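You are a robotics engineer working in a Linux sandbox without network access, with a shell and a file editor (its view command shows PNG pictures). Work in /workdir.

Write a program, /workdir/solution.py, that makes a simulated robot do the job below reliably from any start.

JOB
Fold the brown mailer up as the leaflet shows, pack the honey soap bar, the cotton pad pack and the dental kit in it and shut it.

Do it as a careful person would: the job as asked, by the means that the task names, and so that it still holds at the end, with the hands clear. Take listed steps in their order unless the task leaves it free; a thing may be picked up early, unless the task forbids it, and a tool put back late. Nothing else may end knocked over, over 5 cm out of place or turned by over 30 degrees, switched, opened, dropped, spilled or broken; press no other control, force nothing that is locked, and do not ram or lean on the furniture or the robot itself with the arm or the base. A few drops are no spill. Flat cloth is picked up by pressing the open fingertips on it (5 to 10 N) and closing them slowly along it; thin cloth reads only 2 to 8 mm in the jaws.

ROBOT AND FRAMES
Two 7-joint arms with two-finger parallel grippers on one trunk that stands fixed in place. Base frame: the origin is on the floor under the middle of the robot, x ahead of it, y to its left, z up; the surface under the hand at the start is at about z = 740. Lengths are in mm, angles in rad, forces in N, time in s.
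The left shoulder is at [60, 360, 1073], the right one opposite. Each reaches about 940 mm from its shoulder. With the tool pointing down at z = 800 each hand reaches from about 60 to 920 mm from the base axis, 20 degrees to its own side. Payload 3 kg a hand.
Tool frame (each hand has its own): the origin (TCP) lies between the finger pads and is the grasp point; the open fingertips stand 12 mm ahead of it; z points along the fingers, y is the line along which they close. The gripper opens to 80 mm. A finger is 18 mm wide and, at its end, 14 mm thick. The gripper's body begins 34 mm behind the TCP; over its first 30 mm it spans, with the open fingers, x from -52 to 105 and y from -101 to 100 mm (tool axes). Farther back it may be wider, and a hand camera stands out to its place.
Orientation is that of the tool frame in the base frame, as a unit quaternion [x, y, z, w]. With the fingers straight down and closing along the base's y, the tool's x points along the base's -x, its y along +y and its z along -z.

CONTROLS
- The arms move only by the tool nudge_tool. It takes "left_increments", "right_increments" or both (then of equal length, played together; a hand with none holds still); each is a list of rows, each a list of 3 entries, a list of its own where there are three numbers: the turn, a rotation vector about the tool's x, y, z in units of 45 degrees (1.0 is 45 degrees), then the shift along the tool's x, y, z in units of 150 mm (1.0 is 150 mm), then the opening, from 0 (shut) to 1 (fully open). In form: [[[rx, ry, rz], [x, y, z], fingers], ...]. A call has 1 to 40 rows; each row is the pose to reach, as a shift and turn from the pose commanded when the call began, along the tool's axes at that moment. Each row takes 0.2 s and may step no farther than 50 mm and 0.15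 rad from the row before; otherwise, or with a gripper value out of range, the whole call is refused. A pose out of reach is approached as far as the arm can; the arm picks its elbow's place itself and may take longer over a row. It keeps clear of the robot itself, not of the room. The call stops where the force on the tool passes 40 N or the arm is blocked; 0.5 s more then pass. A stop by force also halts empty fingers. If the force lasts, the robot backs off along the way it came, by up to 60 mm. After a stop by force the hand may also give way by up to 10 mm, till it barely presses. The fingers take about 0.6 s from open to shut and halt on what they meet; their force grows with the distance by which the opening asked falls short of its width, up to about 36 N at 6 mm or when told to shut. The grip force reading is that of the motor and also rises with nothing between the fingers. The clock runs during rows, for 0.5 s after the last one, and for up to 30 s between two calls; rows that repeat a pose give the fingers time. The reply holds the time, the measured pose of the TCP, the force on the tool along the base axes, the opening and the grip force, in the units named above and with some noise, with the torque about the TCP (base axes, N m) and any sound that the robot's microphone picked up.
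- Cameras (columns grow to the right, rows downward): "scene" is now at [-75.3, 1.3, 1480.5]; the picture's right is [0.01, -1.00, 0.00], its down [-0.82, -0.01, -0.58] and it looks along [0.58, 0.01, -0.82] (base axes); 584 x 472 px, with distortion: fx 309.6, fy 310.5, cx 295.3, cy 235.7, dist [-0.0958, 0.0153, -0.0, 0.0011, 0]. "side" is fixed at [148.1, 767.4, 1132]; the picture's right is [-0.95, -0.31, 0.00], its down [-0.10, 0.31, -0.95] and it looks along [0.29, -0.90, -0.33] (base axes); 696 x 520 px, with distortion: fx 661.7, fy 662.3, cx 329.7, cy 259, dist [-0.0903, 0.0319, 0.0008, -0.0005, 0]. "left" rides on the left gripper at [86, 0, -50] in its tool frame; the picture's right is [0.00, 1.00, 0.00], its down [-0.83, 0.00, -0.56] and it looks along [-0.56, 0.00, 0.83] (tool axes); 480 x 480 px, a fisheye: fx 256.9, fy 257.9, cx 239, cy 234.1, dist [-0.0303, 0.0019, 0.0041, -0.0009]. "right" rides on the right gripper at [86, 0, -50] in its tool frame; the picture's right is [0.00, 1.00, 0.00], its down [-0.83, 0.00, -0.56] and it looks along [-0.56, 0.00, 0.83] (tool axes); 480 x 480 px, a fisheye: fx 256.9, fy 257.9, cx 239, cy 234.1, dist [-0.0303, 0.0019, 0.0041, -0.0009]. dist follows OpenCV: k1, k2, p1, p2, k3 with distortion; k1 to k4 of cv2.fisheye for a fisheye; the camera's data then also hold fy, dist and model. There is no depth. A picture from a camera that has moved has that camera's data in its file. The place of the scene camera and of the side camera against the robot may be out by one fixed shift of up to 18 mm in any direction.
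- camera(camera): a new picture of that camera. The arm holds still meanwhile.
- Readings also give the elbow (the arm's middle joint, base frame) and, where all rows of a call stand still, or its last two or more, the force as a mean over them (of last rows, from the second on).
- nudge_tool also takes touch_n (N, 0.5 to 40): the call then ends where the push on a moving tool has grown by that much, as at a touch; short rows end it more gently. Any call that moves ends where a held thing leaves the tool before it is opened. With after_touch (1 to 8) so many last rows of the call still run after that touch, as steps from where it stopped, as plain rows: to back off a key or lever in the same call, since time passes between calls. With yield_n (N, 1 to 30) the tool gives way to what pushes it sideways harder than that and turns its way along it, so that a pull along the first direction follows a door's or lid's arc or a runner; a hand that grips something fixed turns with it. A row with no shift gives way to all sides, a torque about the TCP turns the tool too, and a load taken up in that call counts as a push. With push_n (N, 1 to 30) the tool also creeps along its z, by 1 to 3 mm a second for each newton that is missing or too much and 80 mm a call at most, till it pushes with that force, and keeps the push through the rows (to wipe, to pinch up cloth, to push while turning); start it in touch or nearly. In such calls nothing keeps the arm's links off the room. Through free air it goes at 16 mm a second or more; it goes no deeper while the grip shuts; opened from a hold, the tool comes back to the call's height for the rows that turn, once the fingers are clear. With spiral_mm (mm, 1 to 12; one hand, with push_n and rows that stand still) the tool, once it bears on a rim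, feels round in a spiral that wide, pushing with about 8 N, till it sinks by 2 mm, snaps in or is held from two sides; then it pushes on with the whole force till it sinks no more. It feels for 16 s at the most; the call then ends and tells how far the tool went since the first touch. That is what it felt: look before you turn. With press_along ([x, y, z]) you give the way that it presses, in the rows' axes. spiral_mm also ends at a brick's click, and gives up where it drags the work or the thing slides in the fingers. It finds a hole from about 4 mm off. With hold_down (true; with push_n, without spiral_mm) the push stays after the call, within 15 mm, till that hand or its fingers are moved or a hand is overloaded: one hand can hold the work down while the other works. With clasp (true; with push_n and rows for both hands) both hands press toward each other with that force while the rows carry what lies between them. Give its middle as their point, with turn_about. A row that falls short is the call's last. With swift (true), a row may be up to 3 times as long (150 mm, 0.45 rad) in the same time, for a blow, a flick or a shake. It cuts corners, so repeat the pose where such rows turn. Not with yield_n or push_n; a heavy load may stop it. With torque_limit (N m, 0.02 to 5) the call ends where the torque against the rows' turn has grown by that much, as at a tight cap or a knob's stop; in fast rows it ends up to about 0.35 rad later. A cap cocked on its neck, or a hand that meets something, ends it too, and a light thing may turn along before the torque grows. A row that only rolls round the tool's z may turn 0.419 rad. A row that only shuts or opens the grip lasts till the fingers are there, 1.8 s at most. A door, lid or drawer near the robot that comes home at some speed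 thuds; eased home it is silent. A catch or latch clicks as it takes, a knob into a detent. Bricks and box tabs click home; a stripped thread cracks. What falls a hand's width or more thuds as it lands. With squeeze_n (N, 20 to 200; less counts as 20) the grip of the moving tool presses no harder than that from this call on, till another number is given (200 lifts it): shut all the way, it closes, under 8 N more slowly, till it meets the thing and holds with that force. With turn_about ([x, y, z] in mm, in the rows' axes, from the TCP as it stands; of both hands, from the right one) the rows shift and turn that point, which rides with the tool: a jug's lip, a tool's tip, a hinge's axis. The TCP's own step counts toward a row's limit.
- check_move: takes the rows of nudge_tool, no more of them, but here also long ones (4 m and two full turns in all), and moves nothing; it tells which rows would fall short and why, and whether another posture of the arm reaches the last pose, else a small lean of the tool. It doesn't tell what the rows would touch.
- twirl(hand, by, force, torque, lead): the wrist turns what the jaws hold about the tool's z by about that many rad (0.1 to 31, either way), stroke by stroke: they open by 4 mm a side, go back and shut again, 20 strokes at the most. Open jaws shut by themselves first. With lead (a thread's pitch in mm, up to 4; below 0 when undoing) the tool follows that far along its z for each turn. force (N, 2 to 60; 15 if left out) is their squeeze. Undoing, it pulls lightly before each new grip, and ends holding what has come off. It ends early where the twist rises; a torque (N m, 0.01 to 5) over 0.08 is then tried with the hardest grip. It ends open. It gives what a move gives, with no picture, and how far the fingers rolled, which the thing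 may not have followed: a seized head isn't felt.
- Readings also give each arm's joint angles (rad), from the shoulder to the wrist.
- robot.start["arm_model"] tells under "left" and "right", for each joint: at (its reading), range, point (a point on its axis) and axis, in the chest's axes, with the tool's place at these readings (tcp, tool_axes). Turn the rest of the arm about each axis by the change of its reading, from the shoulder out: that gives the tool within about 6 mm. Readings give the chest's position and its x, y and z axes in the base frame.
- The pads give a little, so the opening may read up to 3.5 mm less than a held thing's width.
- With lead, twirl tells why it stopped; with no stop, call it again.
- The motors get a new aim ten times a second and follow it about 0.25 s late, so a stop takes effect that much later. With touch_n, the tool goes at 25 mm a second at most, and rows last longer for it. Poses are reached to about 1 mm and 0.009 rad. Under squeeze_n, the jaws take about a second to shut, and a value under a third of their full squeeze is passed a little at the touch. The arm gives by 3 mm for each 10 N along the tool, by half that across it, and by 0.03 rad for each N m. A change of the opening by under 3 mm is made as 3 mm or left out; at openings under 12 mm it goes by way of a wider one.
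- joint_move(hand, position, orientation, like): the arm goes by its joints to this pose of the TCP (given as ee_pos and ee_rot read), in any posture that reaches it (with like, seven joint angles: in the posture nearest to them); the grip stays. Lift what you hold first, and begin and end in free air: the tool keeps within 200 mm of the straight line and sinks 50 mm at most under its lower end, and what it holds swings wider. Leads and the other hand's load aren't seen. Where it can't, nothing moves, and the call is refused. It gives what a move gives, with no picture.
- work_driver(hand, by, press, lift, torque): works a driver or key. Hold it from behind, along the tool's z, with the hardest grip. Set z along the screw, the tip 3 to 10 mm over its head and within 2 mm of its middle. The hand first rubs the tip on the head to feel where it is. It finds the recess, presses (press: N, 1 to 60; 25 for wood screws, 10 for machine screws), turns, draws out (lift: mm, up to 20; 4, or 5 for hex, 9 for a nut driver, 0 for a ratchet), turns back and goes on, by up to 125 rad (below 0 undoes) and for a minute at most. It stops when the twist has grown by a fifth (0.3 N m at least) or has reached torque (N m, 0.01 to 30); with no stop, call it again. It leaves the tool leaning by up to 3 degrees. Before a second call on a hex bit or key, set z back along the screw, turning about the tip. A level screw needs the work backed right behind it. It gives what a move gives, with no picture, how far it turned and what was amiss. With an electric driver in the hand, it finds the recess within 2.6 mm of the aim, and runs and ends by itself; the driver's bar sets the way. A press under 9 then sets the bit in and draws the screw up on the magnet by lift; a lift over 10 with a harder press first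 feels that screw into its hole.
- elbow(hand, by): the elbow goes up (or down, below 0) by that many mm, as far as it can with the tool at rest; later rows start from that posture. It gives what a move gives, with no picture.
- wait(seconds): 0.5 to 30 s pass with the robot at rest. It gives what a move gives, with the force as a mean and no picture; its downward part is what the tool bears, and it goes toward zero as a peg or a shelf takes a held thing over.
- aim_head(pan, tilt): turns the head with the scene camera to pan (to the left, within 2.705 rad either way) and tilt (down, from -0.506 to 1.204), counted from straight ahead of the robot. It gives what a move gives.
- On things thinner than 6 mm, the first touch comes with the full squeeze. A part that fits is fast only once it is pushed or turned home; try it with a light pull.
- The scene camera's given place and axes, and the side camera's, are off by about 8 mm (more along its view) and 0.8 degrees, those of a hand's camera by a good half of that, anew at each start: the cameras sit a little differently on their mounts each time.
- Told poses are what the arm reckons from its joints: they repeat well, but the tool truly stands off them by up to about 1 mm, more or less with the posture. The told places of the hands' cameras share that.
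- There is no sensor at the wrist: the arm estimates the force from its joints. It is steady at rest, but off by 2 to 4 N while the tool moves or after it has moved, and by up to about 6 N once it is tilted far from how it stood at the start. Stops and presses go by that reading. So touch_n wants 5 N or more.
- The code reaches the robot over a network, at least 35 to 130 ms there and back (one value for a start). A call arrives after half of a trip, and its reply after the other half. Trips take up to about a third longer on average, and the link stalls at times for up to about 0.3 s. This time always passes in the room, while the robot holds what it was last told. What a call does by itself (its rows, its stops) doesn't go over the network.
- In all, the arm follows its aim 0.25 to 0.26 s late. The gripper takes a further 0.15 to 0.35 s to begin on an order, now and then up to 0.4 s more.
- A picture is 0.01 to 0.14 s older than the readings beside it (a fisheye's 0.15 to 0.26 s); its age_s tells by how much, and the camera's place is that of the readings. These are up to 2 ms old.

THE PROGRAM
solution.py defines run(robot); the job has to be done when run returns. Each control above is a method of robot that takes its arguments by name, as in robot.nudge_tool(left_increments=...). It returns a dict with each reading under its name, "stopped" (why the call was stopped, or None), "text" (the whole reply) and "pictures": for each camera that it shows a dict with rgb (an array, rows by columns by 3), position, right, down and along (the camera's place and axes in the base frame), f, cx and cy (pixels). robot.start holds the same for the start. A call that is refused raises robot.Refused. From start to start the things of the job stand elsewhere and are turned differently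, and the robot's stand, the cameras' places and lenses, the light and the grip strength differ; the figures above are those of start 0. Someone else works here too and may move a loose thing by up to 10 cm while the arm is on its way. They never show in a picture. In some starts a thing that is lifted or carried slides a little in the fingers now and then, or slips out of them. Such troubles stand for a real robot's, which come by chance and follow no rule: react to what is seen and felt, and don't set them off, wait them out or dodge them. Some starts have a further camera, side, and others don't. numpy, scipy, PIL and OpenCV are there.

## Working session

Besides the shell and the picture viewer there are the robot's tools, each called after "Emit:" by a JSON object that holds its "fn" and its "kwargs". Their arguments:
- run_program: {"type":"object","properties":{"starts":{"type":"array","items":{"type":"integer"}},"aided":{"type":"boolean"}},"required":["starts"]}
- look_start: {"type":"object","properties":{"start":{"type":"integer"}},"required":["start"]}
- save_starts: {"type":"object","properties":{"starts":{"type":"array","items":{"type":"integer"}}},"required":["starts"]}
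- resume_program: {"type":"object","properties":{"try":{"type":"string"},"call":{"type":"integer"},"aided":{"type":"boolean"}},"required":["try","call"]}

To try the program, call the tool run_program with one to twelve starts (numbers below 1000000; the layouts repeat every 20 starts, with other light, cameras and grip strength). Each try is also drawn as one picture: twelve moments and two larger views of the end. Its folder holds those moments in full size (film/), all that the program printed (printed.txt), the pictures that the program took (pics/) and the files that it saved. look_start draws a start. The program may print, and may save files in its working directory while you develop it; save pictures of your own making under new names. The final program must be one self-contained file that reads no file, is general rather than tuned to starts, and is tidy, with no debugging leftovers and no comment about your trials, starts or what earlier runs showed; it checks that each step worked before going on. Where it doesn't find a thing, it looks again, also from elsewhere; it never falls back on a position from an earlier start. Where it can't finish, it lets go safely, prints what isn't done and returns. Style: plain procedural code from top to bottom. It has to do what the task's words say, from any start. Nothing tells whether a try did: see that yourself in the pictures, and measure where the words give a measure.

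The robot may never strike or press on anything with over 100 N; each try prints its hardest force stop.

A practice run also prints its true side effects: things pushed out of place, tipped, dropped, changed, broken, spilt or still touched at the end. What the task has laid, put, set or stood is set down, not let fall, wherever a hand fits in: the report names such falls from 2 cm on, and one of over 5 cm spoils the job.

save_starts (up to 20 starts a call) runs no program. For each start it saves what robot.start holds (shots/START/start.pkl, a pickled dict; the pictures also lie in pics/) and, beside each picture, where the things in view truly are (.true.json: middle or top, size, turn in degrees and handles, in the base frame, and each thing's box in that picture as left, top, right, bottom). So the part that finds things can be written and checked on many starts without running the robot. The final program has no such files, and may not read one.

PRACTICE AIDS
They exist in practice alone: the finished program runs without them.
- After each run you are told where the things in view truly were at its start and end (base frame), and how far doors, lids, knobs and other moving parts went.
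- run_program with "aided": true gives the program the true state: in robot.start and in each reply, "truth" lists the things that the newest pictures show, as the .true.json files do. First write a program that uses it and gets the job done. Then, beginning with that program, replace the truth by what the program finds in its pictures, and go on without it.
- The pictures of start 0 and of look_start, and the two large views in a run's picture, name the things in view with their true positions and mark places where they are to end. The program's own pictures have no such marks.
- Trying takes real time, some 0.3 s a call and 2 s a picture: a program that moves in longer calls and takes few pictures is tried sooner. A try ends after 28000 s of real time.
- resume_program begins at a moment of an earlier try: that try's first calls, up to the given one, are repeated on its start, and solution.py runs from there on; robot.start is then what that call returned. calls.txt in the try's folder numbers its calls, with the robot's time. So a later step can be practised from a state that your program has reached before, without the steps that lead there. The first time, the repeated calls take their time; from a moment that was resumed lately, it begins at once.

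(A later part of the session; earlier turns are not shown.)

```bash
cd /workdir/dev/src; cat a_geometry.py b_motion.py c0_camera.py
```

```text
"""Fold the brown mailer, pack the three goods in it and shut it.

Lengths are in mm and angles in degrees. Most poses are given in the mailer's frame: the origin lies
on the table under the middle of its floor, X points to its right, Y to the lid and Z up.
"""
from functools import partial

import cv2
import numpy as np
from scipy.spatial.transform import Rotation

X, Y, Z = np.eye(3)
HANDS = ('left', 'right')
SIDE = {'left': -1, 'right': 1}
OTHER = {'left': 'right', 'right': 'left'}
SHOULDER = {'left': np.array([60., 360.]), 'right': np.array([60., -360.])}
SHOULDER_HEIGHT = 1073.
WRIST_MIDDLE = {'left': 82., 'right': 255.}     # the camera's bearing in the middle of the wrist's range

# What is known at present: the last reading, the poses asked for, the mailer's place and folds.
S = {}


class Stopped(Exception):
    """A move ended early, or a check in the course of a step failed."""


class Unfinished(Exception):
    """A step did not succeed in the tries that it is given."""


# ---------------------------------------------------------------- geometry

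HALF = 1.5                                      # half the card's thickness
WALL_Y, SIDE_X, WALL_HEIGHT = 57.5, 98.3, 65.
LID_LENGTH, TUCK_LENGTH = 111.6, 58.5
LID_HINGE = np.array([0, WALL_Y, WALL_HEIGHT + HALF])
SOAP, PADS, KIT = 'honey soap bar', 'cotton pad pack', 'dental kit'
GOODS = {SOAP: (66., 44., 18.), PADS: (58., 46., 17.), KIT: (105., 28., 17.)}
MAP_STEP = 5.
MAP_X, MAP_Y = np.arange(150, 1150, MAP_STEP), np.arange(-800, 700, MAP_STEP)


def mirrored(half):
    return half + [(-x, y) for x, y in half[::-1]]


def blank_panels():
    """Each panel of the flat mailer: the panel that it hangs on, a point of that crease, the way away from
    the crease, and its corners."""
    panels = {'floor': (None, (0, 0), (0, 1), mirrored([(SIDE_X, -WALL_Y), (SIDE_X, WALL_Y)])),
              'front': ('floor', (0, -WALL_Y), (0, -1), mirrored([(95, -122.5), (95, -WALL_Y)])),
              'back': ('floor', (0, WALL_Y), (0, 1), mirrored([(95, WALL_Y), (95, 122.4)])),
              'lid': ('back', (0, 122.4), (0, 1), mirrored([(87, 122.4), (87, 234)])),
              'tuck': ('lid', (0, 234), (0, 1), mirrored([(81, 234), (81, 275), (75, 287), (63, 292.5)]))}
    ear = [(95, 60), (148, 60), (148, 103), (123, 119), (95, 120)]
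    for hand, s in SIDE.items():
        for name, parent, corners in (
                ('front ear', 'front', [(x, -y) for x, y in ear]), ('back ear', 'back', ear),
                ('wall', 'floor', [(SIDE_X, -58), (163.3, -58), (163.3, 58), (SIDE_X, 58)]),
                ('top', hand + ' wall', [(163.3, -56), (170.1, -56), (170.1, 56), (163.3, 56)]),
                ('inner', hand + ' top', [(170.1, -54), (232.5, -51.5), (232.5, 51.5), (170.1, 54)]),
                ('wing', 'lid', [(87, 125), (106, 131), (122, 142), (134, 157), (141.5, 174), (141.5, 207), (87, 227)])):
            panels[f'{hand} {name}'] = parent, (s * corners[0][0], 0), (s, 0), [(s * x, y) for x, y in corners]
    return panels


PANELS = blank_panels()


def turned_by(vector):
    return cv2.Rodrigues(np.radians(np.asarray(vector, float)))[0]


def rx(angle):
    return turned_by(angle * X)


def ry(angle):
    return turned_by(angle * Y)


def rz(angle):
    return turned_by(angle * Z)


def cos_sin(angle):
    return np.cos(np.radians(angle)), np.sin(np.radians(angle))


def wrap(angle, middle=0., period=360.):
    return (angle - middle + period / 2) % period - period / 2 + middle


def axes_from(z, x):
    """Tool axes with the fingers along z and the camera toward x."""
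    z = np.asarray(z, float) / np.linalg.norm(z)
    x = x - z * (x @ z)
    x = x / np.linalg.norm(x)
    return np.column_stack([x, np.cross(z, x), z])


def leaning(toward, lean=0.):
    """Fingers down, the camera on the side `toward` and the hand leaning that way."""
    return turned_by(np.cross(Z, toward) * lean) @ axes_from(-Z, toward)


def outward(hand, swivel=0., lean=0., roll=0.):
    """Fingers down and the camera on the hand's own side, swivelled to the front; roll leans the hand inward."""
    s = SIDE[hand]
    return leaning(rz(-s * swivel) @ (s * X), lean) @ rx(s * roll)


def between(keys, parts):
    """Evenly spaced values from each key to the next, without the first key."""
    keys = np.array(keys, float)
    return [a + (b - a) * k / parts for a, b in zip(keys, keys[1:]) for k in range(1, parts + 1)]


def lid_edge(lid):
    """The middle of the crease between lid and tuck flap; the lid stands upright at 0 and is shut at 90."""
    return LID_HINGE + LID_LENGTH * (rx(lid) @ Z)


# ---------------------------------------------------------------- moving the hands

TIPS = (0, 0, 12)                               # between the fingertips, in the tool's frame
FLANK = (-9, 0, 12)                             # the fingertips' edge that faces away from the camera
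PALM = -34

# Where a hand looks from: how far ahead of the mailer, to its own side and up, and its camera's bearing.
VANTAGES = ((-30, 240, 282, 110), (20, 200, 320, 70), (-20, 340, 300, 140))
SURVEY_VANTAGES = ((-60, 190, 250, 140), (0, 160, 130, 50), VANTAGES[0])

# Joint angles with the elbow up and with the elbow out. With it out, a hand can lean toward the robot
# without passing the pose in which forearm and hand are in line and the wrist flips.
POSTURES = {'left': ((0.6, 0., 0., 2.3, 0., 0.9, -0.45), (-0.8, 0.95, 1.7, 2.2, -0.95, 1.3, 0.2)),
            'right': ((0., -0.3, 0., 2.55, 0., 0.9, -1.3), (1.25, -1.1, -1.2, 2.45, -1., 1.45, -0.6))}


def measured(hand):
    reading = S['reading']
    return np.array(reading[hand + '_ee_pos'], float), Rotation.from_quat(reading[hand + '_ee_rot']).as_matrix()


def width(hand):
    return S['reading'][hand + '_gripper_width']


def mailer_frame(place=None):
    x, y, yaw = S['place'] if place is None else place
    return np.array([x, y, S['table']]), rz(yaw)


def at(point, axes, opening, spot=TIPS):
    """The pose that puts a spot of the tool on a point given in the mailer's frame."""
    origin, turn = mailer_frame()
    return origin + turn @ (np.asarray(point, float) - axes @ np.asarray(spot, float)), turn @ axes, opening


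def shifted(hand, by, opening=None):
    """The pose last asked for, shifted along the mailer's axes."""
    position, axes, grip = S['aim'][hand]
    return position + mailer_frame()[1] @ np.asarray(by, float), axes, grip if opening is None else opening


def give(hand):
    """How far the hand is pushed off its aim, along the mailer's axes."""
    return mailer_frame()[1].T @ (measured(hand)[0] - S['aim'][hand][0])


def off_aim(hand):
    (position, axes), aim = measured(hand), S['aim'][hand]
    return max(np.linalg.norm(position - aim[0]), 150 * Rotation.from_matrix(axes.T @ aim[1]).magnitude())


def swing_and_bearing(hand, axes):
    """Axes as a lean from the vertical and a bearing within the wrist's range, in radians."""
    pivot = np.cross(-Z, axes[:, 2])
    size = np.linalg.norm(pivot)
    swing = pivot / max(size, 1e-9) * np.arctan2(size, -axes[2, 2])
    camera = Rotation.from_rotvec(-swing).apply(axes[:, 0])
    bearing = wrap(np.degrees(np.arctan2(camera[1], camera[0])), WRIST_MIDDLE[hand])
    return np.array([swing[0], swing[1], np.radians(bearing)])


def rows_through(ways, step):
    """Short rows through the poses of one or both hands, slowing down toward the end."""
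    now = {hand: S['aim'][hand] for hand in ways}
    rows = {hand: [] for hand in ways}
    count = max(len(way) for way in ways.values())
    for index in range(count):
        goal = {hand: way[min(index, len(way) - 1)] for hand, way in ways.items()}
        start = {hand: swing_and_bearing(hand, now[hand][1]) for hand in ways}
        turn = {hand: swing_and_bearing(hand, goal[hand][1]) - start[hand] for hand in ways}
        distance = max(np.linalg.norm(goal[hand][0] - now[hand][0]) for hand in ways)
        angle = max(np.linalg.norm(turn[hand][:2]) + abs(turn[hand][2]) for hand in ways)
        parts = max(1, int(np.ceil(max(distance / step, angle / 0.14) - 1e-6)))
        shares = [k / parts for k in range(1, parts + 1)]
        if index == count - 1 and max(distance, 200 * angle) / parts > 12:
            shares = shares[:-1] + [1 - rest / parts for rest in (0.45, 0.17, 0.04, 0)]
        for hand in ways:
            position, _, opening = now[hand]
            for share in shares:
                swing = start[hand] + share * turn[hand]
                axes = Rotation.from_rotvec([*swing[:2], 0]).as_matrix() @ leaning(rz(np.degrees(swing[2])) @ X)
                rows[hand].append((position + share * (goal[hand][0] - position), axes,
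                                   opening + share * (goal[hand][2] - opening)))
            now[hand] = rows[hand][-1]
    return rows


def increments(hand, rows):
    position, axes, _ = S['aim'][hand]
    return [[(Rotation.from_matrix(axes.T @ turned).as_rotvec() / (np.pi / 4)).tolist(),
             (axes.T @ (moved - position) / 150).tolist(), float(np.clip(opening / 80, 0, 1))]
            for moved, turned, opening in rows]


def note(reading):
    S['reading'] = reading
    S['clicks'] += sum(line.count('click') for line in reading['text'].split('\n') if line.startswith('heard'))
    return reading


def move(ways, step=45., **options):
    """Take each hand named in `ways` through its poses. Returns whether an asked-for touch ended the move."""
    rows = rows_through({hand: way if isinstance(way, list) else [way] for hand, way in ways.items()}, step)
    done, total, resumed = 0, len(next(iter(rows.values()))), 0
    while done < total:
        part = {hand: rows[hand][done:done + 40] for hand in rows}
        reading = note(S['robot'].nudge_tool(
            **{hand + '_increments': increments(hand, part[hand]) for hand in part}, **options))
        S['aim'].update({hand: part[hand][-1] for hand in part})
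        why = reading['stopped'] or ''
        missed = {hand: off_aim(hand) for hand in part}
        if not why and 'out of reach' in reading['text'] and max(missed.values()) > 12:
            why = 'a pose is out of reach'
        for hand in HANDS:
            if why or f'{hand} hand out of reach' in reading['text']:
                S['aim'][hand] = (*measured(hand), S['aim'][hand][2])
        if not why:
            done += 40
        elif 'touch_n' in options and 'as much as' in why:
            return True
        elif 'left the tool' in why and not S['carrying'] and resumed < 6:
            # Card that slides between the fingertips while it is folded is reported as lost.
            hand, resumed = next(iter(part)), resumed + 1
            done += int(np.argmin([np.linalg.norm(row[0] - measured(hand)[0]) for row in part[hand]]))
        else:
            raise Stopped(why)
    return False


def set_fingers(hand, opening, rows=4, **options):
    move({hand: [shifted(hand, (0, 0, 0), opening)] * rows}, **options)


def wait(seconds):
    note(S['robot'].wait(seconds=seconds))


def touch_down(hand, reach):
    if not move({hand: shifted(hand, (0, 0, -reach))}, step=0.7, touch_n=5):
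        raise Stopped('nothing is under the fingers')


def hold_down(hand, push, sideways=(0, 0)):
    """Press the card under the fingertips onto the table, without dragging it."""
    touch_down(hand, 14)
    move({hand: [shifted(hand, (0, 0, -push / 3.2))] * 3}, step=3)
    felt = mailer_frame()[1].T @ np.array(S['reading'][hand + '_wrist_force'])
    move({hand: [shifted(hand, (felt - (*sideways, push)) / (4, 4, 2.6))] * 3}, step=3)


def parked(hand, vantage=VANTAGES[0]):
    """Above and beside the mailer, where the hand's camera sees it and no flap reaches."""
    (ahead, aside, up, bearing), s = vantage, SIDE[hand]
    return mailer_frame()[0] + (ahead, -s * aside, up), leaning(rz(-s * bearing) @ X), 80.


def park(*hands):
    move({hand: parked(hand) for hand in hands or HANDS})


def settle(hand, elbow_out):
    """Park the hand with its arm in a known posture, which also undoes a flipped wrist."""
    like, joints = np.array(POSTURES[hand][elbow_out]), np.array(S['reading'][hand + '_joint angles'])
    position, axes, _ = parked(hand)
    if np.abs(joints - like)[[1, 4, 5]].max() < 0.55:
        return
    try:
        note(S['robot'].joint_move(hand=hand, position=position.tolist(), like=like.tolist(),
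                                   orientation=Rotation.from_matrix(axes).as_quat().tolist()))
    except S['robot'].Refused:
        return
    S['aim'][hand] = (*measured(hand), S['aim'][hand][2])


def withdraw():
    """After a stop: let go of what is held and draw both hands back and up, or aside where an arm is in the way."""
    S['carrying'] = False
    for stage in ('open', 'back', 'up', 'aside', 'up'):
        for hand in HANDS:
            position, axes, opening = S['aim'][hand]
            below = S['table'] + 270 - position[2]
            way = {'open': [(position, axes, min(80., width(hand) + 24))] * 4,
                   'back': (position - 70 * axes[:, 2], axes, opening),
                   'up': (position + below * Z, axes, opening),
                   'aside': (position + (30, -SIDE[hand] * 100, 0), axes, opening)}[stage]
            try:
                if below > 15:
                    move({hand: way}, step=15)
            except Stopped:
                continue


# ---------------------------------------------------------------- pictures

# Each thing's tint against the table's: its hue, the slack in that, and its least strength.
COLOURS = {'mailer': (-36, 28, 0.31), SOAP: (-76, 24, 0.45), PADS: (30, 28, 0.35), KIT: (167, 28, 0.28)}
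BLEED = 0.55                                    # pixels by which a colour spreads past its thing's edge
# How far a hand's camera and the scene camera may sit off their told places and axes.
MOUNT_LEEWAY = (np.array([3, 3, 4, 0.4, 0.4, 0.4]), np.array([6, 6, 8, 0.7, 0.7, 0.7]))


def shoot(camera):
    """A picture, with its tint (log red over green, log blue over green) and its log brightness."""
    view = dict(S['robot'].camera(camera=camera)['pictures'][camera], name=camera)
    red, green, blue = np.moveaxis(np.log(cv2.GaussianBlur(view['rgb'].astype(np.float32), (0, 0), 0.7) + 4), 2, 0)
    view['tint'] = np.dstack([red - green, blue - green, green])
    view['told axes'] = np.column_stack([view['right'], view['down'], view['along']])
    return view


def camera_pose(view, nudge=0.):
    """The camera's place and axes, corrected for how it really sits on its mount."""
    error = S['mount'][view['name']] + nudge
    return view['position'] + view['told axes'] @ error[:3], view['told axes'] @ turned_by(error[3:])


def project(view, points, nudge=0.):
    position, axes = camera_pose(view, nudge)
    x, y, z = np.moveaxis((points - position) @ axes, -1, 0)
    k = view['dist']
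    if view['model'] == 'fisheye':
        radius = np.hypot(x, y) + 1e-9
        angle = np.minimum(np.arctan2(radius, z), 1.5)
        scale = angle * np.polyval([k[3], k[2], k[1], k[0], 1], angle ** 2) / radius
        u, v = x * scale, y * scale
    else:
        a, b = np.clip(x / np.maximum(z, 1), -1.5, 1.5), np.clip(y / np.maximum(z, 1), -1.5, 1.5)
        square = a * a + b * b
        scale = np.polyval([k[4], k[1], k[0], 1], square)
        u = a * scale + 2 * k[2] * a * b + k[3] * (square + 2 * a * a)
        v = b * scale + k[2] * (square + 2 * b * b) + 2 * k[3] * a * b
    return np.stack([view['cx'] + view['f'] * u, view['cy'] + view['fy'] * v], -1)


def sample(image, pixels):
    """The image's values at these pixels, and NaN outside it."""
    flat = pixels.reshape(-1, 2).astype(np.float32)
    padded = np.resize(flat, (len(flat) // 1000 + 1, 1000, 2))
    values = cv2.remap(image, padded, None, cv2.INTER_LINEAR, borderValue=(np.nan,) * 4)
    return values.reshape(-1, *image.shape[2:])[:len(flat)].reshape(*pixels.shape[:-1], *image.shape[2:])


def commonest(tints):
    """The tint that most of these share."""
    tints = tints[np.isfinite(tints[:, 0])]
    middle = np.median(tints, axis=0)
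    for radius in (0.12, 0.08, 0.06, 0.06):
        weights = np.exp(-np.sum((tints - middle)[:, :2] ** 2, axis=1) / radius ** 2) + 1e-12
        middle = np.average(tints, axis=0, weights=weights)
    return middle


def map_points(height=0.):
    return np.dstack([*np.meshgrid(MAP_X, MAP_Y, indexing='ij'), np.full((len(MAP_X), len(MAP_Y)), S['table'] + height)])
```

```bash
cd /workdir/dev/src; cat c1_fitting.py c2_looking.py d_plan.py
```

```text
# ---------------------------------------------------------------- fitting a model to the pictures
# A model is a tree of flat panels. Its state is x, y, z, yaw, pitch and roll of the first, then the folds.

def polygon_points(corners, spacing, start=0.5):
    """Points along a polygon's sides, with the way along the side and the way out of the polygon."""
    corners = np.array([(x, y, 0.) for x, y in corners])
    rows = []
    for a, b in zip(corners, np.roll(corners, -1, axis=0)):
        along, count = (b - a) / np.linalg.norm(b - a), max(1, round(np.linalg.norm(b - a) / spacing))
        out = np.cross(along, Z) * np.sign(np.cross(along, Z) @ (a - corners.mean(axis=0)))
        rows += [(a + (b - a) * (k + start) / count, along, out) for k in range(count)]
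    return np.array(rows)


def build_model(name, panels, half, spacing):
    outlines = [polygon_points(panel[3], spacing) for panel in panels.values()]
    sides = np.array([np.resize(polygon_points(panel[3], 1000), (8, 3, 3)) for panel in panels.values()])
    return {'name': name, 'panels': panels, 'half': half, 'outline': np.vstack(outlines),
            'owner': np.repeat(np.arange(len(panels)), [len(outline) for outline in outlines]),
            'normals': sides[:, :, 2], 'limits': np.sum(sides[:, :, 0] * sides[:, :, 2], axis=2),
            'polygons': [polygon_points(panel[3], 50, 0)[:, 0] for panel in panels.values()]}


def good_model(name, length, breadth, height):
    corners = mirrored([(length / 2, -breadth / 2), (length / 2, breadth / 2)])
    return build_model(name, {name: (None, (0, 0), (0, 1), corners)}, height / 2, 4)


MAILER = build_model('mailer', PANELS, HALF, 7)
FOLDS = list(PANELS)[1:]


def panel_poses(model, state):
    poses, folds = {}, iter(state[6:])
    for name, (parent, crease, away, _) in model['panels'].items():
        if parent is None:
            poses[name] = rz(state[3]) @ ry(state[4]) @ rx(state[5]), state[:3]
        else:
            (turn, origin), crease = poses[parent], np.array([*crease, 0.])
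            bend = turned_by(next(folds) * np.array([away[1], -away[0], 0.]))
            poses[name] = turn @ bend, origin + turn @ (crease - bend @ crease)
    return np.array([turn for turn, _ in poses.values()]), np.array([origin for _, origin in poses.values()])


def placed(poses, owner, points):
    return np.einsum('nij,nj->ni', poses[0][owner], points) + poses[1][owner]


def likeness(view, name):
    """How much each pixel has this thing's colour, from 0 to 1."""
    if name not in view:
        hue, slack, strength = COLOURS[name]
        red, blue, _ = np.moveaxis(view['tint'] - S['table tint'][view['name']], 2, 0)
        view[name] = np.float32(np.minimum(np.hypot(red, blue) / strength, 1) * (view['tint'][..., 2] > 2.8)
                                * np.exp(-(wrap(np.degrees(np.arctan2(blue, red)) - hue) / slack) ** 4))
    return view[name]


def evidence(view, name):
    """1 where the thing may be, -1 on bare table, and less than that on what could hide it."""
    if (name, 'evidence') not in view:
        bare = np.exp(-np.sum((view['tint'] - S['table tint'][view['name']])[..., :2] ** 2, axis=2) / 0.1 ** 2)
        view[name, 'evidence'] = np.float32(np.clip((likeness(view, name) - 0.7) / 0.25, -0.4 - 0.6 * bare, 1))
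    return view[name, 'evidence']


def find_flat(model, views, height, allowed=True):
    """The state in which the model, lying flat anywhere, matches its colour best, and that match (1 at most)."""
    maps = np.array([sample(likeness(view, model['name']), project(view, map_points(height))) for view in views])
    colour = np.float32(allowed * np.nansum(maps ** 4, axis=0) / np.maximum(np.isfinite(maps).sum(axis=0), 1))
    middle = int(np.linalg.norm(model['outline'][:, 0], axis=1).max() / MAP_STEP) + 4
    best = None, -np.inf
    for yaw in range(0, 360 if model is MAILER else 180, 5):
        shape = np.zeros((2 * middle + 1,) * 2, np.float32)
        for corners in model['polygons']:
            cv2.fillPoly(shape, [np.int32(16 * (middle + (corners @ rz(yaw).T)[:, 1::-1] / MAP_STEP))], 1, shift=4)
        ring = cv2.dilate(shape, np.ones((5, 5))) - shape
        match = cv2.filter2D(colour, -1, shape / shape.sum() - ring / ring.sum(), borderType=cv2.BORDER_CONSTANT)
        i, j = np.unravel_index(np.argmax(match), match.shape)
        if match[i, j] > best[1]:
            state = [MAP_X[i], MAP_Y[j], S['table'] + height, yaw] + [0.] * (len(model['panels']) + 1)
            best = np.array(state, float), match[i, j]
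    return best


def visible_edges(model, poses, view, chosen=slice(None)):
    """Points of the panels' edges that the camera sees, and whether another panel shows behind them."""
    camera, (turns, origins), owner = camera_pose(view)[0], poses, model['owner'][chosen]
    points, along, out = np.moveaxis(model['outline'][chosen], 1, 0)
    beside = np.cross(along, points - np.einsum('nji,nj->ni', turns[owner], camera - origins[owner]))
    beside *= np.where(np.sum(beside * out, axis=1) < 0, -1, 1)[:, None] / np.linalg.norm(beside, axis=1)[:, None]
    points = points + model['half'] * np.sign(beside[:, 2:]) * Z
    rays = placed(poses, owner, points + 2.5 * beside) - camera
    eyes, local = np.einsum('kji,kj->ki', turns, camera - origins), np.einsum('kji,nj->kni', turns, rays)
    share = -eyes[:, None, 2] / (local[..., 2] + 1e-9)
    hits = eyes[:, None] + share[..., None] * local
    inside = np.all(hits @ np.swapaxes(model['normals'], 1, 2) < model['limits'][:, None] + 1, axis=2) & (share > 0)
    behind = (np.where(inside, share, np.inf).min(axis=0) - 1) * np.linalg.norm(rays, axis=1)
    seen = behind > 10
    pixels = project(view, placed(poses, owner, points)[seen])
    normals = project(view, camera + rays[seen]) - pixels
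    tangents = project(view, placed(poses, owner, points + along)[seen]) - pixels
    tangents /= np.linalg.norm(tangents, axis=1)[:, None] + 1e-9
    normals -= tangents * np.sum(normals * tangents, axis=1)[:, None]
    normals /= np.linalg.norm(normals, axis=1)[:, None] + 1e-9
    return owner[seen], points[seen], pixels, normals, np.isfinite(behind[seen])


def find_edges(view, name, pixels, normals, within, reach):
    """How far along each normal the picture's edge lies, in pixels, and how clear it is."""
    steps = np.arange(-reach - 1.5, reach + 1.6, 0.5)
    across = (normals @ [[0, 1], [-1, 0]])[:, None, None] * np.array([-1.5, 0, 1.5])[:, None]
    probes = pixels[:, None, None] + normals[:, None, None] * steps[:, None, None] + across
    colour, light = (sample(image, probes).mean(axis=2) for image in (likeness(view, name), view['tint'][..., 2]))
    shading = np.minimum(colour[:, 4:], colour[:, :-4]) * np.tanh(np.abs(light[:, 4:] - light[:, :-4]) / 0.3) / 2
    drop = np.nan_to_num(np.where(within[:, None], shading, colour[:, :-4] - colour[:, 4:]))
    peak = 1 + np.argmax(drop[:, 1:-1] * np.exp(-(steps[3:-3] / reach) ** 2 / 2), axis=1)
    before, top, after = (drop[np.arange(len(drop)), peak + k] for k in (-1, 0, 1))
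    fraction = np.clip((before - after) / np.minimum(before - 2 * top + after, -1e-3) / 2, -1, 1)
    return steps[peak + 2] + fraction / 2 - BLEED * ~within, np.clip((top - 0.06) / 0.4, 0, 1)


def coverage(model, poses, views):
    """The evidence in all the pixels that the model covers."""
    sizes = [len(corners) for corners in model['polygons']]
    points = placed(poses, np.repeat(np.arange(len(sizes)), sizes), np.vstack(model['polygons']))
    total = 0.
    for view in views:
        mask = np.zeros(view['rgb'].shape[:2], np.uint8)
        for corners in np.split(np.int32(project(view, points) * 16), np.cumsum(sizes)[:-1]):
            cv2.fillPoly(mask, [corners], 1, shift=4)
        total += cv2.mean(evidence(view, model['name']), mask)[0] * cv2.countNonZero(mask) * (1 + (view['name'] == 'scene'))
    return total


def scan_fold(state, index, angles, likely, views):
    """The angle of one fold that suits the pictures best; where they say nothing, the likely one."""
    scores = []
    for angle in angles:
        poses = panel_poses(MAILER, np.where(np.arange(len(state)) == index, angle, state))
        score = coverage(MAILER, poses, views) - 2 * min(abs(angle - likely), 60)
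        for view in views:
            _, _, pixels, normals, within = visible_edges(MAILER, poses, view, MAILER['owner'] == index - 5)
            _, clearness = find_edges(view, 'mailer', pixels, normals, within, 2)
            score += 12 * np.sum(clearness - 0.3)
        scores.append(score)
    return angles[np.argmax(scores)]


def refine(model, state, leeway, views, reaches=(8, 5, 3, 3, 2), calibrate=False):
    """Draw the model's edges onto those in the pictures; `leeway` says how far each number may move.

    Returns the state and the share of the outline that was found. With `calibrate`, the cameras' mounts are fitted too.
    """
    cameras = sorted({view['name'] for view in views}) if calibrate else []
    leeway = np.concatenate([leeway, *(MOUNT_LEEWAY[camera == 'scene'] for camera in cameras)])
    likely, count = np.append(state, np.zeros(6 * len(cameras))), len(state)
    for reach in reaches:
        now = np.concatenate([state, *(S['mount'][camera] for camera in cameras)])
        poses = panel_poses(model, state)
        nudged = [panel_poses(model, state + 0.1 * change) for change in np.eye(count)]
        matrix, pull, found = np.diag(leeway ** -2.), (likely - now) / leeway ** 2, []
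        for view in views:
            owner, points, pixels, normals, within = visible_edges(model, poses, view)
            offsets, clearness = find_edges(view, model['name'], pixels, normals, within, reach)
            moved = [project(view, placed(other, owner, points)) for other in nudged]
            for camera in cameras:
                moved += [project(view, placed(poses, owner, points), 0.1 * change * (camera == view['name']))
                          for change in np.eye(6)]
            slopes = np.sum((np.array(moved) - pixels) * normals, axis=2) / 0.1
            weights = clearness / (1 + (2.5 * offsets / reach) ** 2) / (4 + 8 * within)
            matrix += slopes * weights @ slopes.T
            pull += slopes * weights @ offsets
            found += list(((clearness > 0.3) & (abs(offsets) < 1.6))[~within])
        now = now + np.linalg.solve(matrix, pull)
        state = now[:count]
        S['mount'].update(zip(cameras, now[count:].reshape(-1, 6)))
    return state, np.sum(found) / max(len(found), 1)


# ---------------------------------------------------------------- looking at the mailer

FOLD_RANGE = {'front': (0, 100), 'back': (0, 100), 'lid': (-70, 95), 'tuck': (-10, 125), 'ear': (-8, 130),
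              'wall': (0, 91), 'top': (-5, 105), 'inner': (-5, 115), 'wing': (-8, 130)}


def mailer_state(folds):
    x, y, yaw = S['place']
    return np.array([x, y, S['table'] + HALF, yaw, 0, 0, *(folds[name] for name in FOLDS)], float)


def shift_to_fit(state, views, steps):
    """Slide and turn the mailer's model, step by step, to where it covers most card."""
    best = coverage(MAILER, panel_poses(MAILER, state), views)
    for step in steps:
        for _ in range(12):
            others = [state + sign * step * size * np.eye(len(state))[index]
                      for index, size in ((0, 1), (1, 1), (3, 0.4)) for sign in (-1, 1)]
            scores = [coverage(MAILER, panel_poses(MAILER, other), views) for other in others]
            if max(scores) <= best:
                break
            state, best = others[np.argmax(scores)], max(scores)
    return state, best


def fit_mailer(views, outcomes):
    """Fit the mailer's place and folds, starting from what the last step may have made of them, or nothing."""
    guesses = [mailer_state({**S['fold'], **outcome}) for outcome in (*outcomes, {})]
    state, _ = max((shift_to_fit(guess, views, (24, 8, 3)) for guess in guesses), key=lambda fit: fit[1])
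    likely = state.copy()
    hidden = [f'{hand} {part}' for hand in S['locked'] for part in ('front ear', 'back ear', 'top', 'inner')]
    leeway = np.array([20, 20, 0.01, 10, 0.01, 0.01] + [0.01 if name in hidden else 8 for name in FOLDS])
    limits = np.array([FOLD_RANGE[name.split()[-1]] for name in FOLDS])
    for reaches in ((8, 5, 3), (5, 3, 3, 2)):
        for index, (name, (low, high)) in enumerate(zip(FOLDS, limits), 6):
            angles = state[index] + 7 * np.arange(np.ceil((low - state[index]) / 7), (high - state[index]) / 7)
            state[index] = 90 if name in hidden else scan_fold(state, index, [state[index], *angles], likely[index], views)
        state, found = refine(MAILER, state, leeway, views, reaches)
        state[6:] = np.clip(state[6:], *limits.T)
    return state, found


def views_from(vantage):
    try:
        move({hand: parked(hand, vantage) for hand in HANDS})
    except Stopped:
        withdraw()
    return [shoot(camera) for camera in ('scene', *HANDS)]


def look(outcomes=()):
    """Bring the mailer's place and folds up to date, looking from elsewhere where the model fits badly."""
    for vantage in VANTAGES:
        S['views'] = views_from(vantage)
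        state, found = fit_mailer(S['views'], outcomes)
        if found > 0.55:
            S['place'] = state[[0, 1, 3]]
            S['fold'].update(zip(FOLDS, state[6:]))
        if found > 0.8:
            return
    if found <= 0.65:
        raise Unfinished('make out the mailer')


def tint_at(points, views):
    """The commonest tint at these points; in a hand's camera, only above its own fingers."""
    tints = []
    for view in views:
        pixels = project(view, points)
        tints.append(sample(view['tint'], pixels[(pixels[:, 1] < 280) | (view['name'] == 'scene')]))
    return commonest(np.vstack(tints))


def survey():
    """Find the flat mailer, learn from it how the cameras sit on their mounts, and map the table."""
    points, leeway = map_points(), np.array([30, 30, 2, 10] + [0.01] * (2 + len(FOLDS)))
    for head in (None, (0., 0.9), (-0.45, 0.9), (0.45, 0.9)):
        move({hand: (np.array([420, -SIDE[hand] * 440, 1050.]), parked(hand)[1], 80) for hand in HANDS})
        if head:
            S['robot'].aim_head(pan=head[0], tilt=head[1])
        S['mount'], S['table tint'] = {camera: np.zeros(6) for camera in ('scene', *HANDS)}, {}
        views = [shoot('scene')]
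        S['table tint']['scene'] = tint_at(points[np.all(abs(points[..., :2] - (650, 0)) < (250, 550), axis=2)], views)
        state, match = find_flat(MAILER, views, HALF)
        if match < 0.4:
            continue
        S['place'] = state[[0, 1, 3]]
        map_table(views[0])
        S['place'] = (state[:3] + rz(state[3]) @ (0, 50, 0)) * (1, 1, 0)
        for vantage in SURVEY_VANTAGES:
            move({hand: parked(hand, vantage) for hand in HANDS})
            views += [shoot(hand) for hand in HANDS]
        bare = (np.minimum(S['inside'], S['clear']) > 20) & (abs(np.linalg.norm(points - mailer_frame()[0], axis=2) - 320) < 90)
        for hand in HANDS:
            S['table tint'][hand] = tint_at(points[bare], [view for view in views if view['name'] == hand])
        state, _ = shift_to_fit(state, views[1:], (24, 8, 3))
        state, found = refine(MAILER, state, leeway, views, (12, 8, 5, 3, 3, 2, 2, 2), calibrate=True)
        if found > 0.7:
            S['place'], S['table'] = state[[0, 1, 3]], state[2] - HALF
            return map_table(views[0])
    raise Unfinished('find the mailer')


# ---------------------------------------------------------------- looking for the goods

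def find_good(name, views):
    """Fit one of the goods, lying flat or on its long side. The tray's rim and shade hide its lowest 4 mm."""
    length, breadth, height = GOODS[name]
    fits = []
    for across, up, doubt in ((breadth, height, 0.), (height, breadth, 0.2)):
        model = good_model(name, length, across, up - 4)
        state, match = find_flat(model, views, 8 + model['half'], S['inside'] > 10)
        if match > (0.17 if len(views) > 1 else 0.35):
            state, found = refine(model, state, np.array([10, 10, 0.7, 10, 0.01, 0.01]), views, (12, 8, 5, 3, 2))
            fits.append((found - doubt, {'top': state[:3] + model['half'] * Z, 'yaw': state[3],
                                         'width': across if name == KIT else length}))
    if fits:
        S['goods'][name] = max(fits, key=lambda fit: fit[0])[1]
    return bool(fits)


def seek_good(name):
    for vantage in (None, *VANTAGES[1:], VANTAGES[0]):
        if vantage:
            S['views'] = views_from(vantage)
        if any(find_good(name, views) for views in (S['views'], *([view] for view in S['views']))):
            return
    raise Unfinished(f'find the {name}')


# ---------------------------------------------------------------- room on the table

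def filled(*parts):
    """Points that cover rectangles of the mailer's frame, each given as (half width, front, back)."""
    return np.array([(x, y) for half, front, back in parts for x in np.linspace(-half, half, int(half / 12) + 2)
                     for y in np.linspace(front, back, int((back - front) / 24) + 2)])


FLAT_OUTLINE = filled((235, -58, 58), (148, -122, 207), (81, 207, 292))
WALLED_OUTLINE = filled((235, -58, 58), (148, -80, 207), (81, 207, 292))
OPEN_OUTLINE = filled((235, -58, 58), (148, -80, 170))
BOX_OUTLINE = filled((102, -60, 60), (90, 60, 110))

# For each stage of the work: the best place, how far from the table's edge the mailer's middle has to be,
# what has to be free round it, and where the left wrist gets farthest from its shoulder.
STAGES = {'swing': ((455, -165), 35, WALLED_OUTLINE, (-141, 201, 312)),
          'sides': ((490, -165), 95, OPEN_OUTLINE, (-141, 100, 240)),
          'packing': ((445, -130), 85, filled((215, -60, 60), (170, 60, 230)), (35, 20, 250)),
          'lid': ((445, -115), 85, BOX_OUTLINE, (34, 130, 385))}


def signed_distance(mask):
    inner, outer = (cv2.distanceTransform(np.uint8(m), cv2.DIST_L2, 5) for m in (mask, ~mask))
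    return (inner - outer) * MAP_STEP


def map_table(view):
    """Find the table's top and all that stands on it but the mailer."""
    points = map_points()
    tint = sample(view['tint'], project(view, points))
    glaring = tint[..., 2] > np.log(248)
    tint = cv2.GaussianBlur(np.nan_to_num(tint - S['table tint']['scene'], nan=1.), (0, 0), 0.8)
    bare = (abs(tint[..., 0]) < 0.09) & (abs(tint[..., 1]) < 0.12) & (abs(tint[..., 2] + 0.25) < 0.6) & ~glaring
    count, labels, stats, _ = cv2.connectedComponentsWithStats(
        cv2.morphologyEx(np.uint8(bare), cv2.MORPH_OPEN, np.ones((5, 5))))
    large = np.isin(labels, [k for k in range(1, count) if stats[k, cv2.CC_STAT_AREA] > 0.2 * stats[1:, cv2.CC_STAT_AREA].max()])
    top = np.zeros(bare.shape, np.uint8)
    cv2.fillConvexPoly(top, cv2.convexHull(cv2.findNonZero(np.uint8(large))), 1)
    S['inside'] = signed_distance(top > 0)
    mailer = np.zeros(bare.shape, np.uint8)
    mailer[cells(spread(S['place'][None], FLAT_OUTLINE)[0])] = 1
    card = (signed_distance(mailer == 0) < 35) & (tint[..., 1] < 0.2)
    things = ~bare & ~card & (S['inside'] > 12)
    S['clear'] = signed_distance(cv2.morphologyEx(np.uint8(things), cv2.MORPH_OPEN, np.ones((3, 3))) == 0)


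def spread(places, points):
    """Where points of the mailer's frame lie on the table, for each of these places."""
    (c, s), (x, y) = cos_sin(places[:, 2:]), np.asarray(points, float)[:, :2].T
    return np.dstack([places[:, :1] + c * x - s * y, places[:, 1:2] + s * x + c * y])


def cells(points):
    return tuple(np.clip(np.rint((points[..., k] - axis[0]) / MAP_STEP).astype(int), 0, len(axis) - 1)
                 for k, axis in enumerate((MAP_X, MAP_Y)))


def shortfall(kind, places, points, margin):
    """By how much the points fail to lie `margin` inside the table's edge, or clear of other things."""
    return np.maximum(margin - S[kind][cells(spread(places, points))].min(axis=1), 0)


def place_costs(stage):
    """Places for the mailer, the last being where it is now, and how badly each suits this stage."""
    ideal, from_edge, outline, wrist = STAGES[stage]
    places = np.array([(x, y, yaw) for x in range(380, 601, 10) for y in range(-360, -59, 10)
                       for yaw in (-96, -91, -86, -81, -76)], float)
    places = np.vstack([places, [*S['place'][:2], wrap(S['place'][2], -90)]])
    reach = np.hypot(np.linalg.norm(spread(places, [wrist])[:, 0] - SHOULDER['left'], axis=1),
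                     S['table'] + wrist[2] - SHOULDER_HEIGHT)
    cost = (np.linalg.norm(places[:, :2] - ideal, axis=1) / 8 + abs(places[:, 2] + 86) / 2
            + np.maximum(reach - 735, 0) + np.maximum(ideal[0] - 30 - places[:, 0], 0) / 2
            + shortfall('inside', places, [(0, 0)], from_edge)
            + shortfall('clear', places, outline, 20) * (0.2 if stage == 'packing' else 1)
            + shortfall('clear', places, BOX_OUTLINE, 20))
    return places, cost


def best_place(stage):
    places, cost = place_costs(stage)
    return places[-1 if cost[-1] < cost.min() + 3 else np.argmin(cost)]


def well_placed(stage):
    _, cost = place_costs(stage)
    return cost[-1] < cost.min() + 12


def route(start, goal, outline):
    """Places from start to goal, by way of the detour that keeps the mailer clear of other things."""
    goal = np.array([*goal[:2], start[2] + wrap(goal[2] - start[2])])
    parts = int(np.clip(abs(goal[2] - start[2]) / 8, 4, 12))
    best = None
    for x in range(-120, 121, 30):
        for y in range(-120, 121, 30):
            for share in (0.5, 0.1, 0.9):
                halfway = np.array([*(start[:2] + goal[:2]) / 2 + (x, y), start[2] + share * (goal[2] - start[2])])
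                way = np.array(between([start, halfway, goal], parts))
                cost = (np.hypot(x, y) / 30 + abs(share - 0.5) + shortfall('clear', way, outline, 12).mean() * 2
                        + shortfall('inside', way, [(0, 0)], 35).max())
                if best is None or cost < best[0]:
                    best = cost, way
    return best[1]
```

```bash
cd /workdir/dev/src; sed -n 1,300p e_steps.py
```

```text
# ---------------------------------------------------------------- holding the mailer by its front wall

def wall_grip(hand, along=70., lean=20., side=None):
    return {'hand': hand, 'along': along, 'lean': lean, 'side': side or SIDE[hand]}


def pinch(grip, fold=90., opening=0., up=46., about=(0, 0, 0), turn=np.eye(3), shift=(0, 0, 0)):
    """The pose of a pinch on the front wall, with the whole mailer turned about a point and shifted."""
    (c, s), (upright, aslant) = cos_sin(fold), cos_sin(grip['lean'])
    along_wall, out = np.array([0, -c, s]), grip['side'] * X
    point = grip['along'] * out + (0, -WALL_Y, HALF) + up * along_wall
    axes = axes_from(-upright * along_wall - aslant * out, out)
    return at(about + turn @ (point - about) + shift, turn @ axes, opening, (0, 0, 0))


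def grasp_fold():
    return float(np.clip(S['fold']['front'] + 9, 78, 90))


def take_wall(grip):
    hand, fold = grip['hand'], grasp_fold()
    above = pinch(grip, fold, 56, up=115)
    move({hand: [(above[0] + 60 * Z, *above[1:]), above, pinch(grip, fold, 56)]})
    move({hand: [pinch(grip, fold)] * 4}, squeeze_n=200)
    if not 1.5 < width(hand) < 6:
        raise Stopped('the front wall is not between the fingers')
    move({hand: [pinch(grip, angle) for angle in between([fold, 90], 3)]})


def press_wall(grip, depth, fold=90.):
    move({grip['hand']: [pinch(grip, fold, shift=(0, 0, -depth))] * 3})


def release_wall(grip):
    fold = grasp_fold()
    move({grip['hand']: [pinch(grip, angle) for angle in between([90, fold], 2)]
          + [pinch(grip, fold, opening) for opening in (20, 40, 56, 56, 56)] + [pinch(grip, fold, 56, up=125)]})


def drag(grip, goal, outline):
    """Slide the mailer by its front wall to a new place, round whatever stands in the way."""
    way = []
    for place in route(S['place'], goal, outline):
        S['place'] = place
        way.append(pinch(grip))
    move({grip['hand']: way}, step=15)


def move_mailer(stage, trial):
    grip = wall_grip('left', 40, 10)
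    take_wall(grip)
    drag(grip, best_place(stage), OPEN_OUTLINE if stage == 'sides' else BOX_OUTLINE)
    release_wall(grip)


# ---------------------------------------------------------------- front and back wall

def folding_hand():
    return 'right' if -45 < wrap(S['place'][2]) < 100 else 'left'


def slide_needed():
    """The least shift of the flat mailer that brings its thumb notch within reach and onto the table."""
    shifts = np.array([(x, y, 0.) for x in range(-100, 101, 10) for y in range(-100, 101, 10)])
    places = S['place'] + shifts
    notch, camera = np.moveaxis(spread(places, [(0, -135), (0, -250)]), 1, 0)
    reach = np.linalg.norm(notch - SHOULDER[folding_hand()], axis=1)
    elbow_room = np.linalg.norm(camera - SHOULDER[OTHER[folding_hand()]], axis=1)
    cost = (np.linalg.norm(shifts, axis=1) / 10 + np.maximum(reach - 750, 0) / 2 + np.maximum(130 - elbow_room, 0) / 2
            + shortfall('inside', places, [(-60, -115), (60, -115)], 0)
            + shortfall('inside', places, [(0, 55)], 70) + shortfall('clear', places, FLAT_OUTLINE, 3))
    return shifts[np.argmin(cost)]


def slide_flat(trial):
    """Press on the flat mailer and stroke it along; it follows the fingertips about half way."""
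    shift = slide_needed()
    hand = min(HANDS, key=lambda h: np.linalg.norm(S['place'][:2] - SHOULDER[h]))
    axes = mailer_frame()[1].T @ parked(hand)[1]
    stroke = mailer_frame()[1].T @ shift * min(2., 90 / np.linalg.norm(shift))
    start = np.array([0, 50, 0]) - stroke / 4
    move({hand: [at(start + 90 * Z, axes, 80), at(start + 10 * Z, axes, 80)]})
    touch_down(hand, 12)
    move({hand: shifted(hand, stroke)}, step=2.5, push_n=6)
    S['aim'][hand] = (*measured(hand), 80.)
    move({hand: shifted(hand, 60 * Z)}, step=8)


def feel_table(trial):
    """Touch the mailer's floor to learn the table's height as the folding hand reckons it."""
    hand, upright = folding_hand(), leaning(-Y)
    move({hand: [at((0, -45, 120), upright, 0), at((0, -45, 9), upright, 0)]})
    touch_down(hand, 14)
    position, axes = measured(hand)
    S['table'], S['touched'] = (position + axes @ TIPS)[2] - 2 * HALF - 0.4, S['place']
    move({hand: shifted(hand, 60 * Z)}, step=15)


def pry_front_wall(hand, across, first):
    """Push the shut fingers into the thumb notch and lift the wall's edge by friction."""
    upright, radius = leaning(-Y), WALL_HEIGHT + 3

    def on_edge(angle):
        point = rx(-angle) @ (0, -radius, 0.7 - HALF) + (across, -WALL_Y, HALF)
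        return at(point, upright, 0, FLANK)

    move({hand: on_edge(first)}, step=3)
    radius -= 6
    for _ in range(5):
        move({hand: [on_edge(first)] * 3}, step=1.2)
        missing = 3.5 + give(hand)[1]
        if missing < 0.4:
            break
        radius -= min(1.2 * missing, 2.5)
    move({hand: [on_edge(angle) for angle in between([first, first + 12], 3)]}, step=2)
    move({hand: [on_edge(angle) for angle in between([first + 12, 56], 18)]}, step=5)


def fold_front_wall(trial):
    folder = folding_hand()
    holder = OTHER[folder]
    upright, across, first = leaning(-Y), (2., 4., 0., 3.)[trial], S['fold']['front']

    def behind_wall(angle, gap=0.):
        axes = leaning(-Y, np.interp(angle, (75, 118), (10, 25)))
        edge = rx(-angle) @ (0, -WALL_HEIGHT, -HALF) + (0, -WALL_Y, HALF)
        past = axes[:, 2] if angle < 65 else rx(-angle) @ Y
        return at(edge + 10 * past - gap * Y, axes, 0, FLANK)

    if first < 15:
        move({folder: [at((0, -100, 120), upright, 0), at((across, -139, 40), upright, 0),
                       at((across, -139, 12), upright, 0)]})
    brace = leaning(rz(-np.clip(wrap(S['place'][2]) + 75, 0, 25) * (holder == 'right')) @ Y, 30)
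    move({holder: [at((0, 27, 150), brace, 70), at((0, 27, 14), brace, 70)]})
    hold_down(holder, 18, (0, 3))
    if first < 15:
        pry_front_wall(folder, across, max(first, 0))
        first = 22
        move({folder: [shifted(folder, (0, -28, 0)), behind_wall(first, 8)]})
    else:
        move({folder: [at((0, -135, 100), leaning(-Y, 10), 0), behind_wall(first, 12)]})
    move({folder: [behind_wall(angle) for angle in between([first, 122], 20)]})
    wait(8)
    move({folder: [behind_wall(angle) for angle in range(120, 55, -10)]
          + [behind_wall(55, 12), at((0, -115, 95), leaning(-Y, 8), 0)]})
    move({holder: [shifted(holder, (0, 20, 130)), parked(holder)]})


def turn_mailer(trial):
    """Bring a mailer that lies far round into the working place."""
    goal = best_place('swing')
    turn = wrap(goal[2] - S['place'][2])

    def strain(grip):
        bearing = wrap(S['place'][2] + (90 - 90 * grip['side']), WRIST_MIDDLE[grip['hand']])
        twist = max(abs(bearing + share * turn - WRIST_MIDDLE[grip['hand']]) for share in (0, 1))
        return np.linalg.norm(pinch(grip)[0][:2] - SHOULDER[grip['hand']]) + 20 * max(twist - 125, 0)

    grip = min((wall_grip(hand, 30, 0, side) for hand in HANDS for side in (-1, 1)), key=strain)
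    move({OTHER[grip['hand']]: shifted(OTHER[grip['hand']], (0, 0, 60))})
    take_wall(grip)
    drag(grip, goal, WALLED_OUTLINE)
    release_wall(grip)


def fold_back_wall(trial):
    """Hold the back wall on the table and swing the floor over it, which creases the wall past upright."""
    grip, brace = wall_grip('left'), ry(14) @ leaning(Y, 26)
    hinge = np.array([0, WALL_Y, HALF])

    def swung(angle, squeeze):
        return pinch(grip, max(90, angle - 38) - angle, about=hinge, turn=rx(-angle), shift=squeeze * rx(-angle) @ Y)

    take_wall(grip)
    drag(grip, best_place('swing'), WALLED_OUTLINE)
    move({'right': [at((120, 108, 150), brace, 0), at((65, 108, 40), brace, 0), at((65, 108, 16), brace, 0)]})
    hold_down('right', 20)
    try:
        move({'left': [swung(angle, np.clip((angle - 60) / 15, 0, 2)) for angle in range(3, 109, 3)]})
        move({'right': [shifted('right', (0, 5, 12)), shifted('right', (20, 25, 30)),
                        at((290, 150, 80), leaning(Y, 20), 0)]})
        move({'left': [swung(angle, 2) for angle in between([108, 141], 12)]})
        wait(10)
    finally:
        reached = min(range(0, 142, 3), key=lambda a: np.linalg.norm(swung(a, 0)[0] - measured('left')[0]))
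        move({'left': [swung(angle, -2 * (70 < angle < 110)) for angle in between([reached, 0], 30)]})
    # The swing has bent the front wall outward, so it is creased once more.
    move({'left': [pinch(grip, angle) for angle in between([90, 118], 8)], 'right': shifted('right', (0, 0, 20))})
    wait(8)
    move({'left': [pinch(grip, angle) for angle in between([118, 90], 5)]})
    move({'right': at((330, 60, 220), outward('right', 0), 80)})
    drag(grip, best_place('sides'), OPEN_OUTLINE)
    release_wall(grip)


# ---------------------------------------------------------------- ears and side walls

def inner_finger(hand, x, y, z, lean=0., opening=80., roll=0., depth=7.):
    """Fingers that close across the mailer, with the tip of the one nearer its middle at this point."""
    s = SIDE[hand]
    return at((s * x, y, z), outward(hand, 90, lean, roll), opening, (0, s * (opening / 2 + depth), 12))


def fold_front_ear(hand):
    move({hand: [inner_finger(hand, 160, -90, 130), inner_finger(hand, 134, -85, 32)]})
    move({hand: [inner_finger(hand, x, y, 32) for x, y in ((134, -45), (125, -30), (105, -28), (75, -28), (65, -30))]},
         step=10)
    wait(5)
    move({hand: [inner_finger(hand, 90, -28, 32), inner_finger(hand, 135, -28, 32), inner_finger(hand, 180, 0, 110)]},
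         step=20)


def start_back_ear(hand):
    """Turn the ear forward between the fingers, under the lid's wing; a mere push would bring the wall along."""
    s, tilt = SIDE[hand], rx(90 - S['fold']['back']).T

    def on_ear(angle, opening=None, gap=0., back=0.):
        opening = opening or np.interp(angle, (15, 60), (50, 14))
        turn = tilt @ rz(-s * angle)
        point = (s * 95, WALL_Y, HALF) + turn @ (s * 40, HALF + gap, 42)
        return at(point, turn @ outward(hand, 0, 37), opening, (0, -s * opening / 2, back))

    first = S['fold'][hand + ' back ear']
    outside = on_ear(first, 70, 10, 50)
    move({hand: [(outside[0] + mailer_frame()[1] @ (s * 60, -20, 50), *outside[1:]), outside, on_ear(first, 70, 10)]},
         step=30)
    move({hand: [on_ear(first, 60, 5)] + [on_ear(angle) for angle in between([first, 88], 20)]})
    wait(3)
    move({hand: [on_ear(angle, 14 + (88 - angle)) for angle in between([88, 52], 6)]
          + [on_ear(52, 50, 10), on_ear(52, 50, 10, 70)]}, step=20)


def fold_back_ear(hand):
    wall = WALL_Y - 5 + 48 / np.tan(np.radians(S['fold']['back']))
    if S['fold'][hand + ' back ear'] < 35:
        start_back_ear(hand)
    move({hand: [inner_finger(hand, 182, wall - 10, 95, 22), inner_finger(hand, 168, wall - 4, 36, 22)]})
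    sweep = ((146, 5), (135, 16), (120, 29), (100, 34), (75, 31), (60, 25))
    move({hand: [inner_finger(hand, x, wall - ahead, 36, 22) for x, ahead in sweep]}, step=10)
    wait(7)
    move({hand: [inner_finger(hand, 90, wall - 35, 36, 22), inner_finger(hand, 135, wall - 35, 36, 22),
                 inner_finger(hand, 180, 10, 110, 10)]}, step=20)


def ears_folded(hand):
    return min(S['fold'][f'{hand} {end} ear'] for end in ('front', 'back')) > 72


def fold_ears(hand, trial):
    grip = wall_grip(OTHER[hand])
    take_wall(grip)
    press_wall(grip, 6)
    if S['fold'][hand + ' front ear'] <= 72:
        fold_front_ear(hand)
    if S['fold'][hand + ' back ear'] <= 72:
        fold_back_ear(hand)
    release_wall(grip)


def crease_side(hand, trial):
    """Roll the mailer onto its side flap, which then stands off the table."""
    grip, s = wall_grip(hand, 60, -10), SIDE[hand]

    def rolled(angle):
        return pinch(grip, about=np.array([s * SIDE_X, 0, HALF]), turn=ry(s * angle),
                     shift=(0, 0, -2 * np.clip((angle - 30) / 20, 0, 1)))

    take_wall(grip)
    move({hand: [rolled(angle) for angle in between([0, 60], 20)]})
    wait(5)
    move({hand: [rolled(angle) for angle in between([60, 0], 12)]})
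    release_wall(grip)


def clamp_ears(hand):
    """Draw the back wall upright with the palm on its ear, then pinch the tips of both ears together."""
    s, axes = SIDE[hand], outward(hand, 90)

    def on_ear(back, lift, opening=40.):
        point = rx(back) @ (0, 54.2, 40.5) + (s * 100, WALL_Y - 17, HALF + lift)
        return at(point, axes, opening, (0, 0, PALM))

    first = np.interp(S['fold']['back'], (40, 76, 86), (36, 72, 90))
    move({hand: [at((s * 200, -10, 130), axes, 40), on_ear(first, 60), on_ear(first, 6)]})
    move({hand: [on_ear(first, -3.5)] * 2}, step=2)
    move({hand: [on_ear(back, -3.5) for back in between([first, 91], 10)]}, step=3)
    move({hand: [on_ear(90, -5, 0)] * 5}, squeeze_n=200)
    if not 1.5 < width(hand) < 9:
        raise Stopped('the ears are not between the fingers')


def release_ears(hand):
    s = SIDE[hand]
    move({hand: [shifted(hand, (0, 0, 5), opening) for opening in (15, 30, 40, 40, 40)]
          + [shifted(hand, (0, 0, 20), 40), shifted(hand, (s * 50, 0, 85), 40)]})


def roll_side(hand):
```

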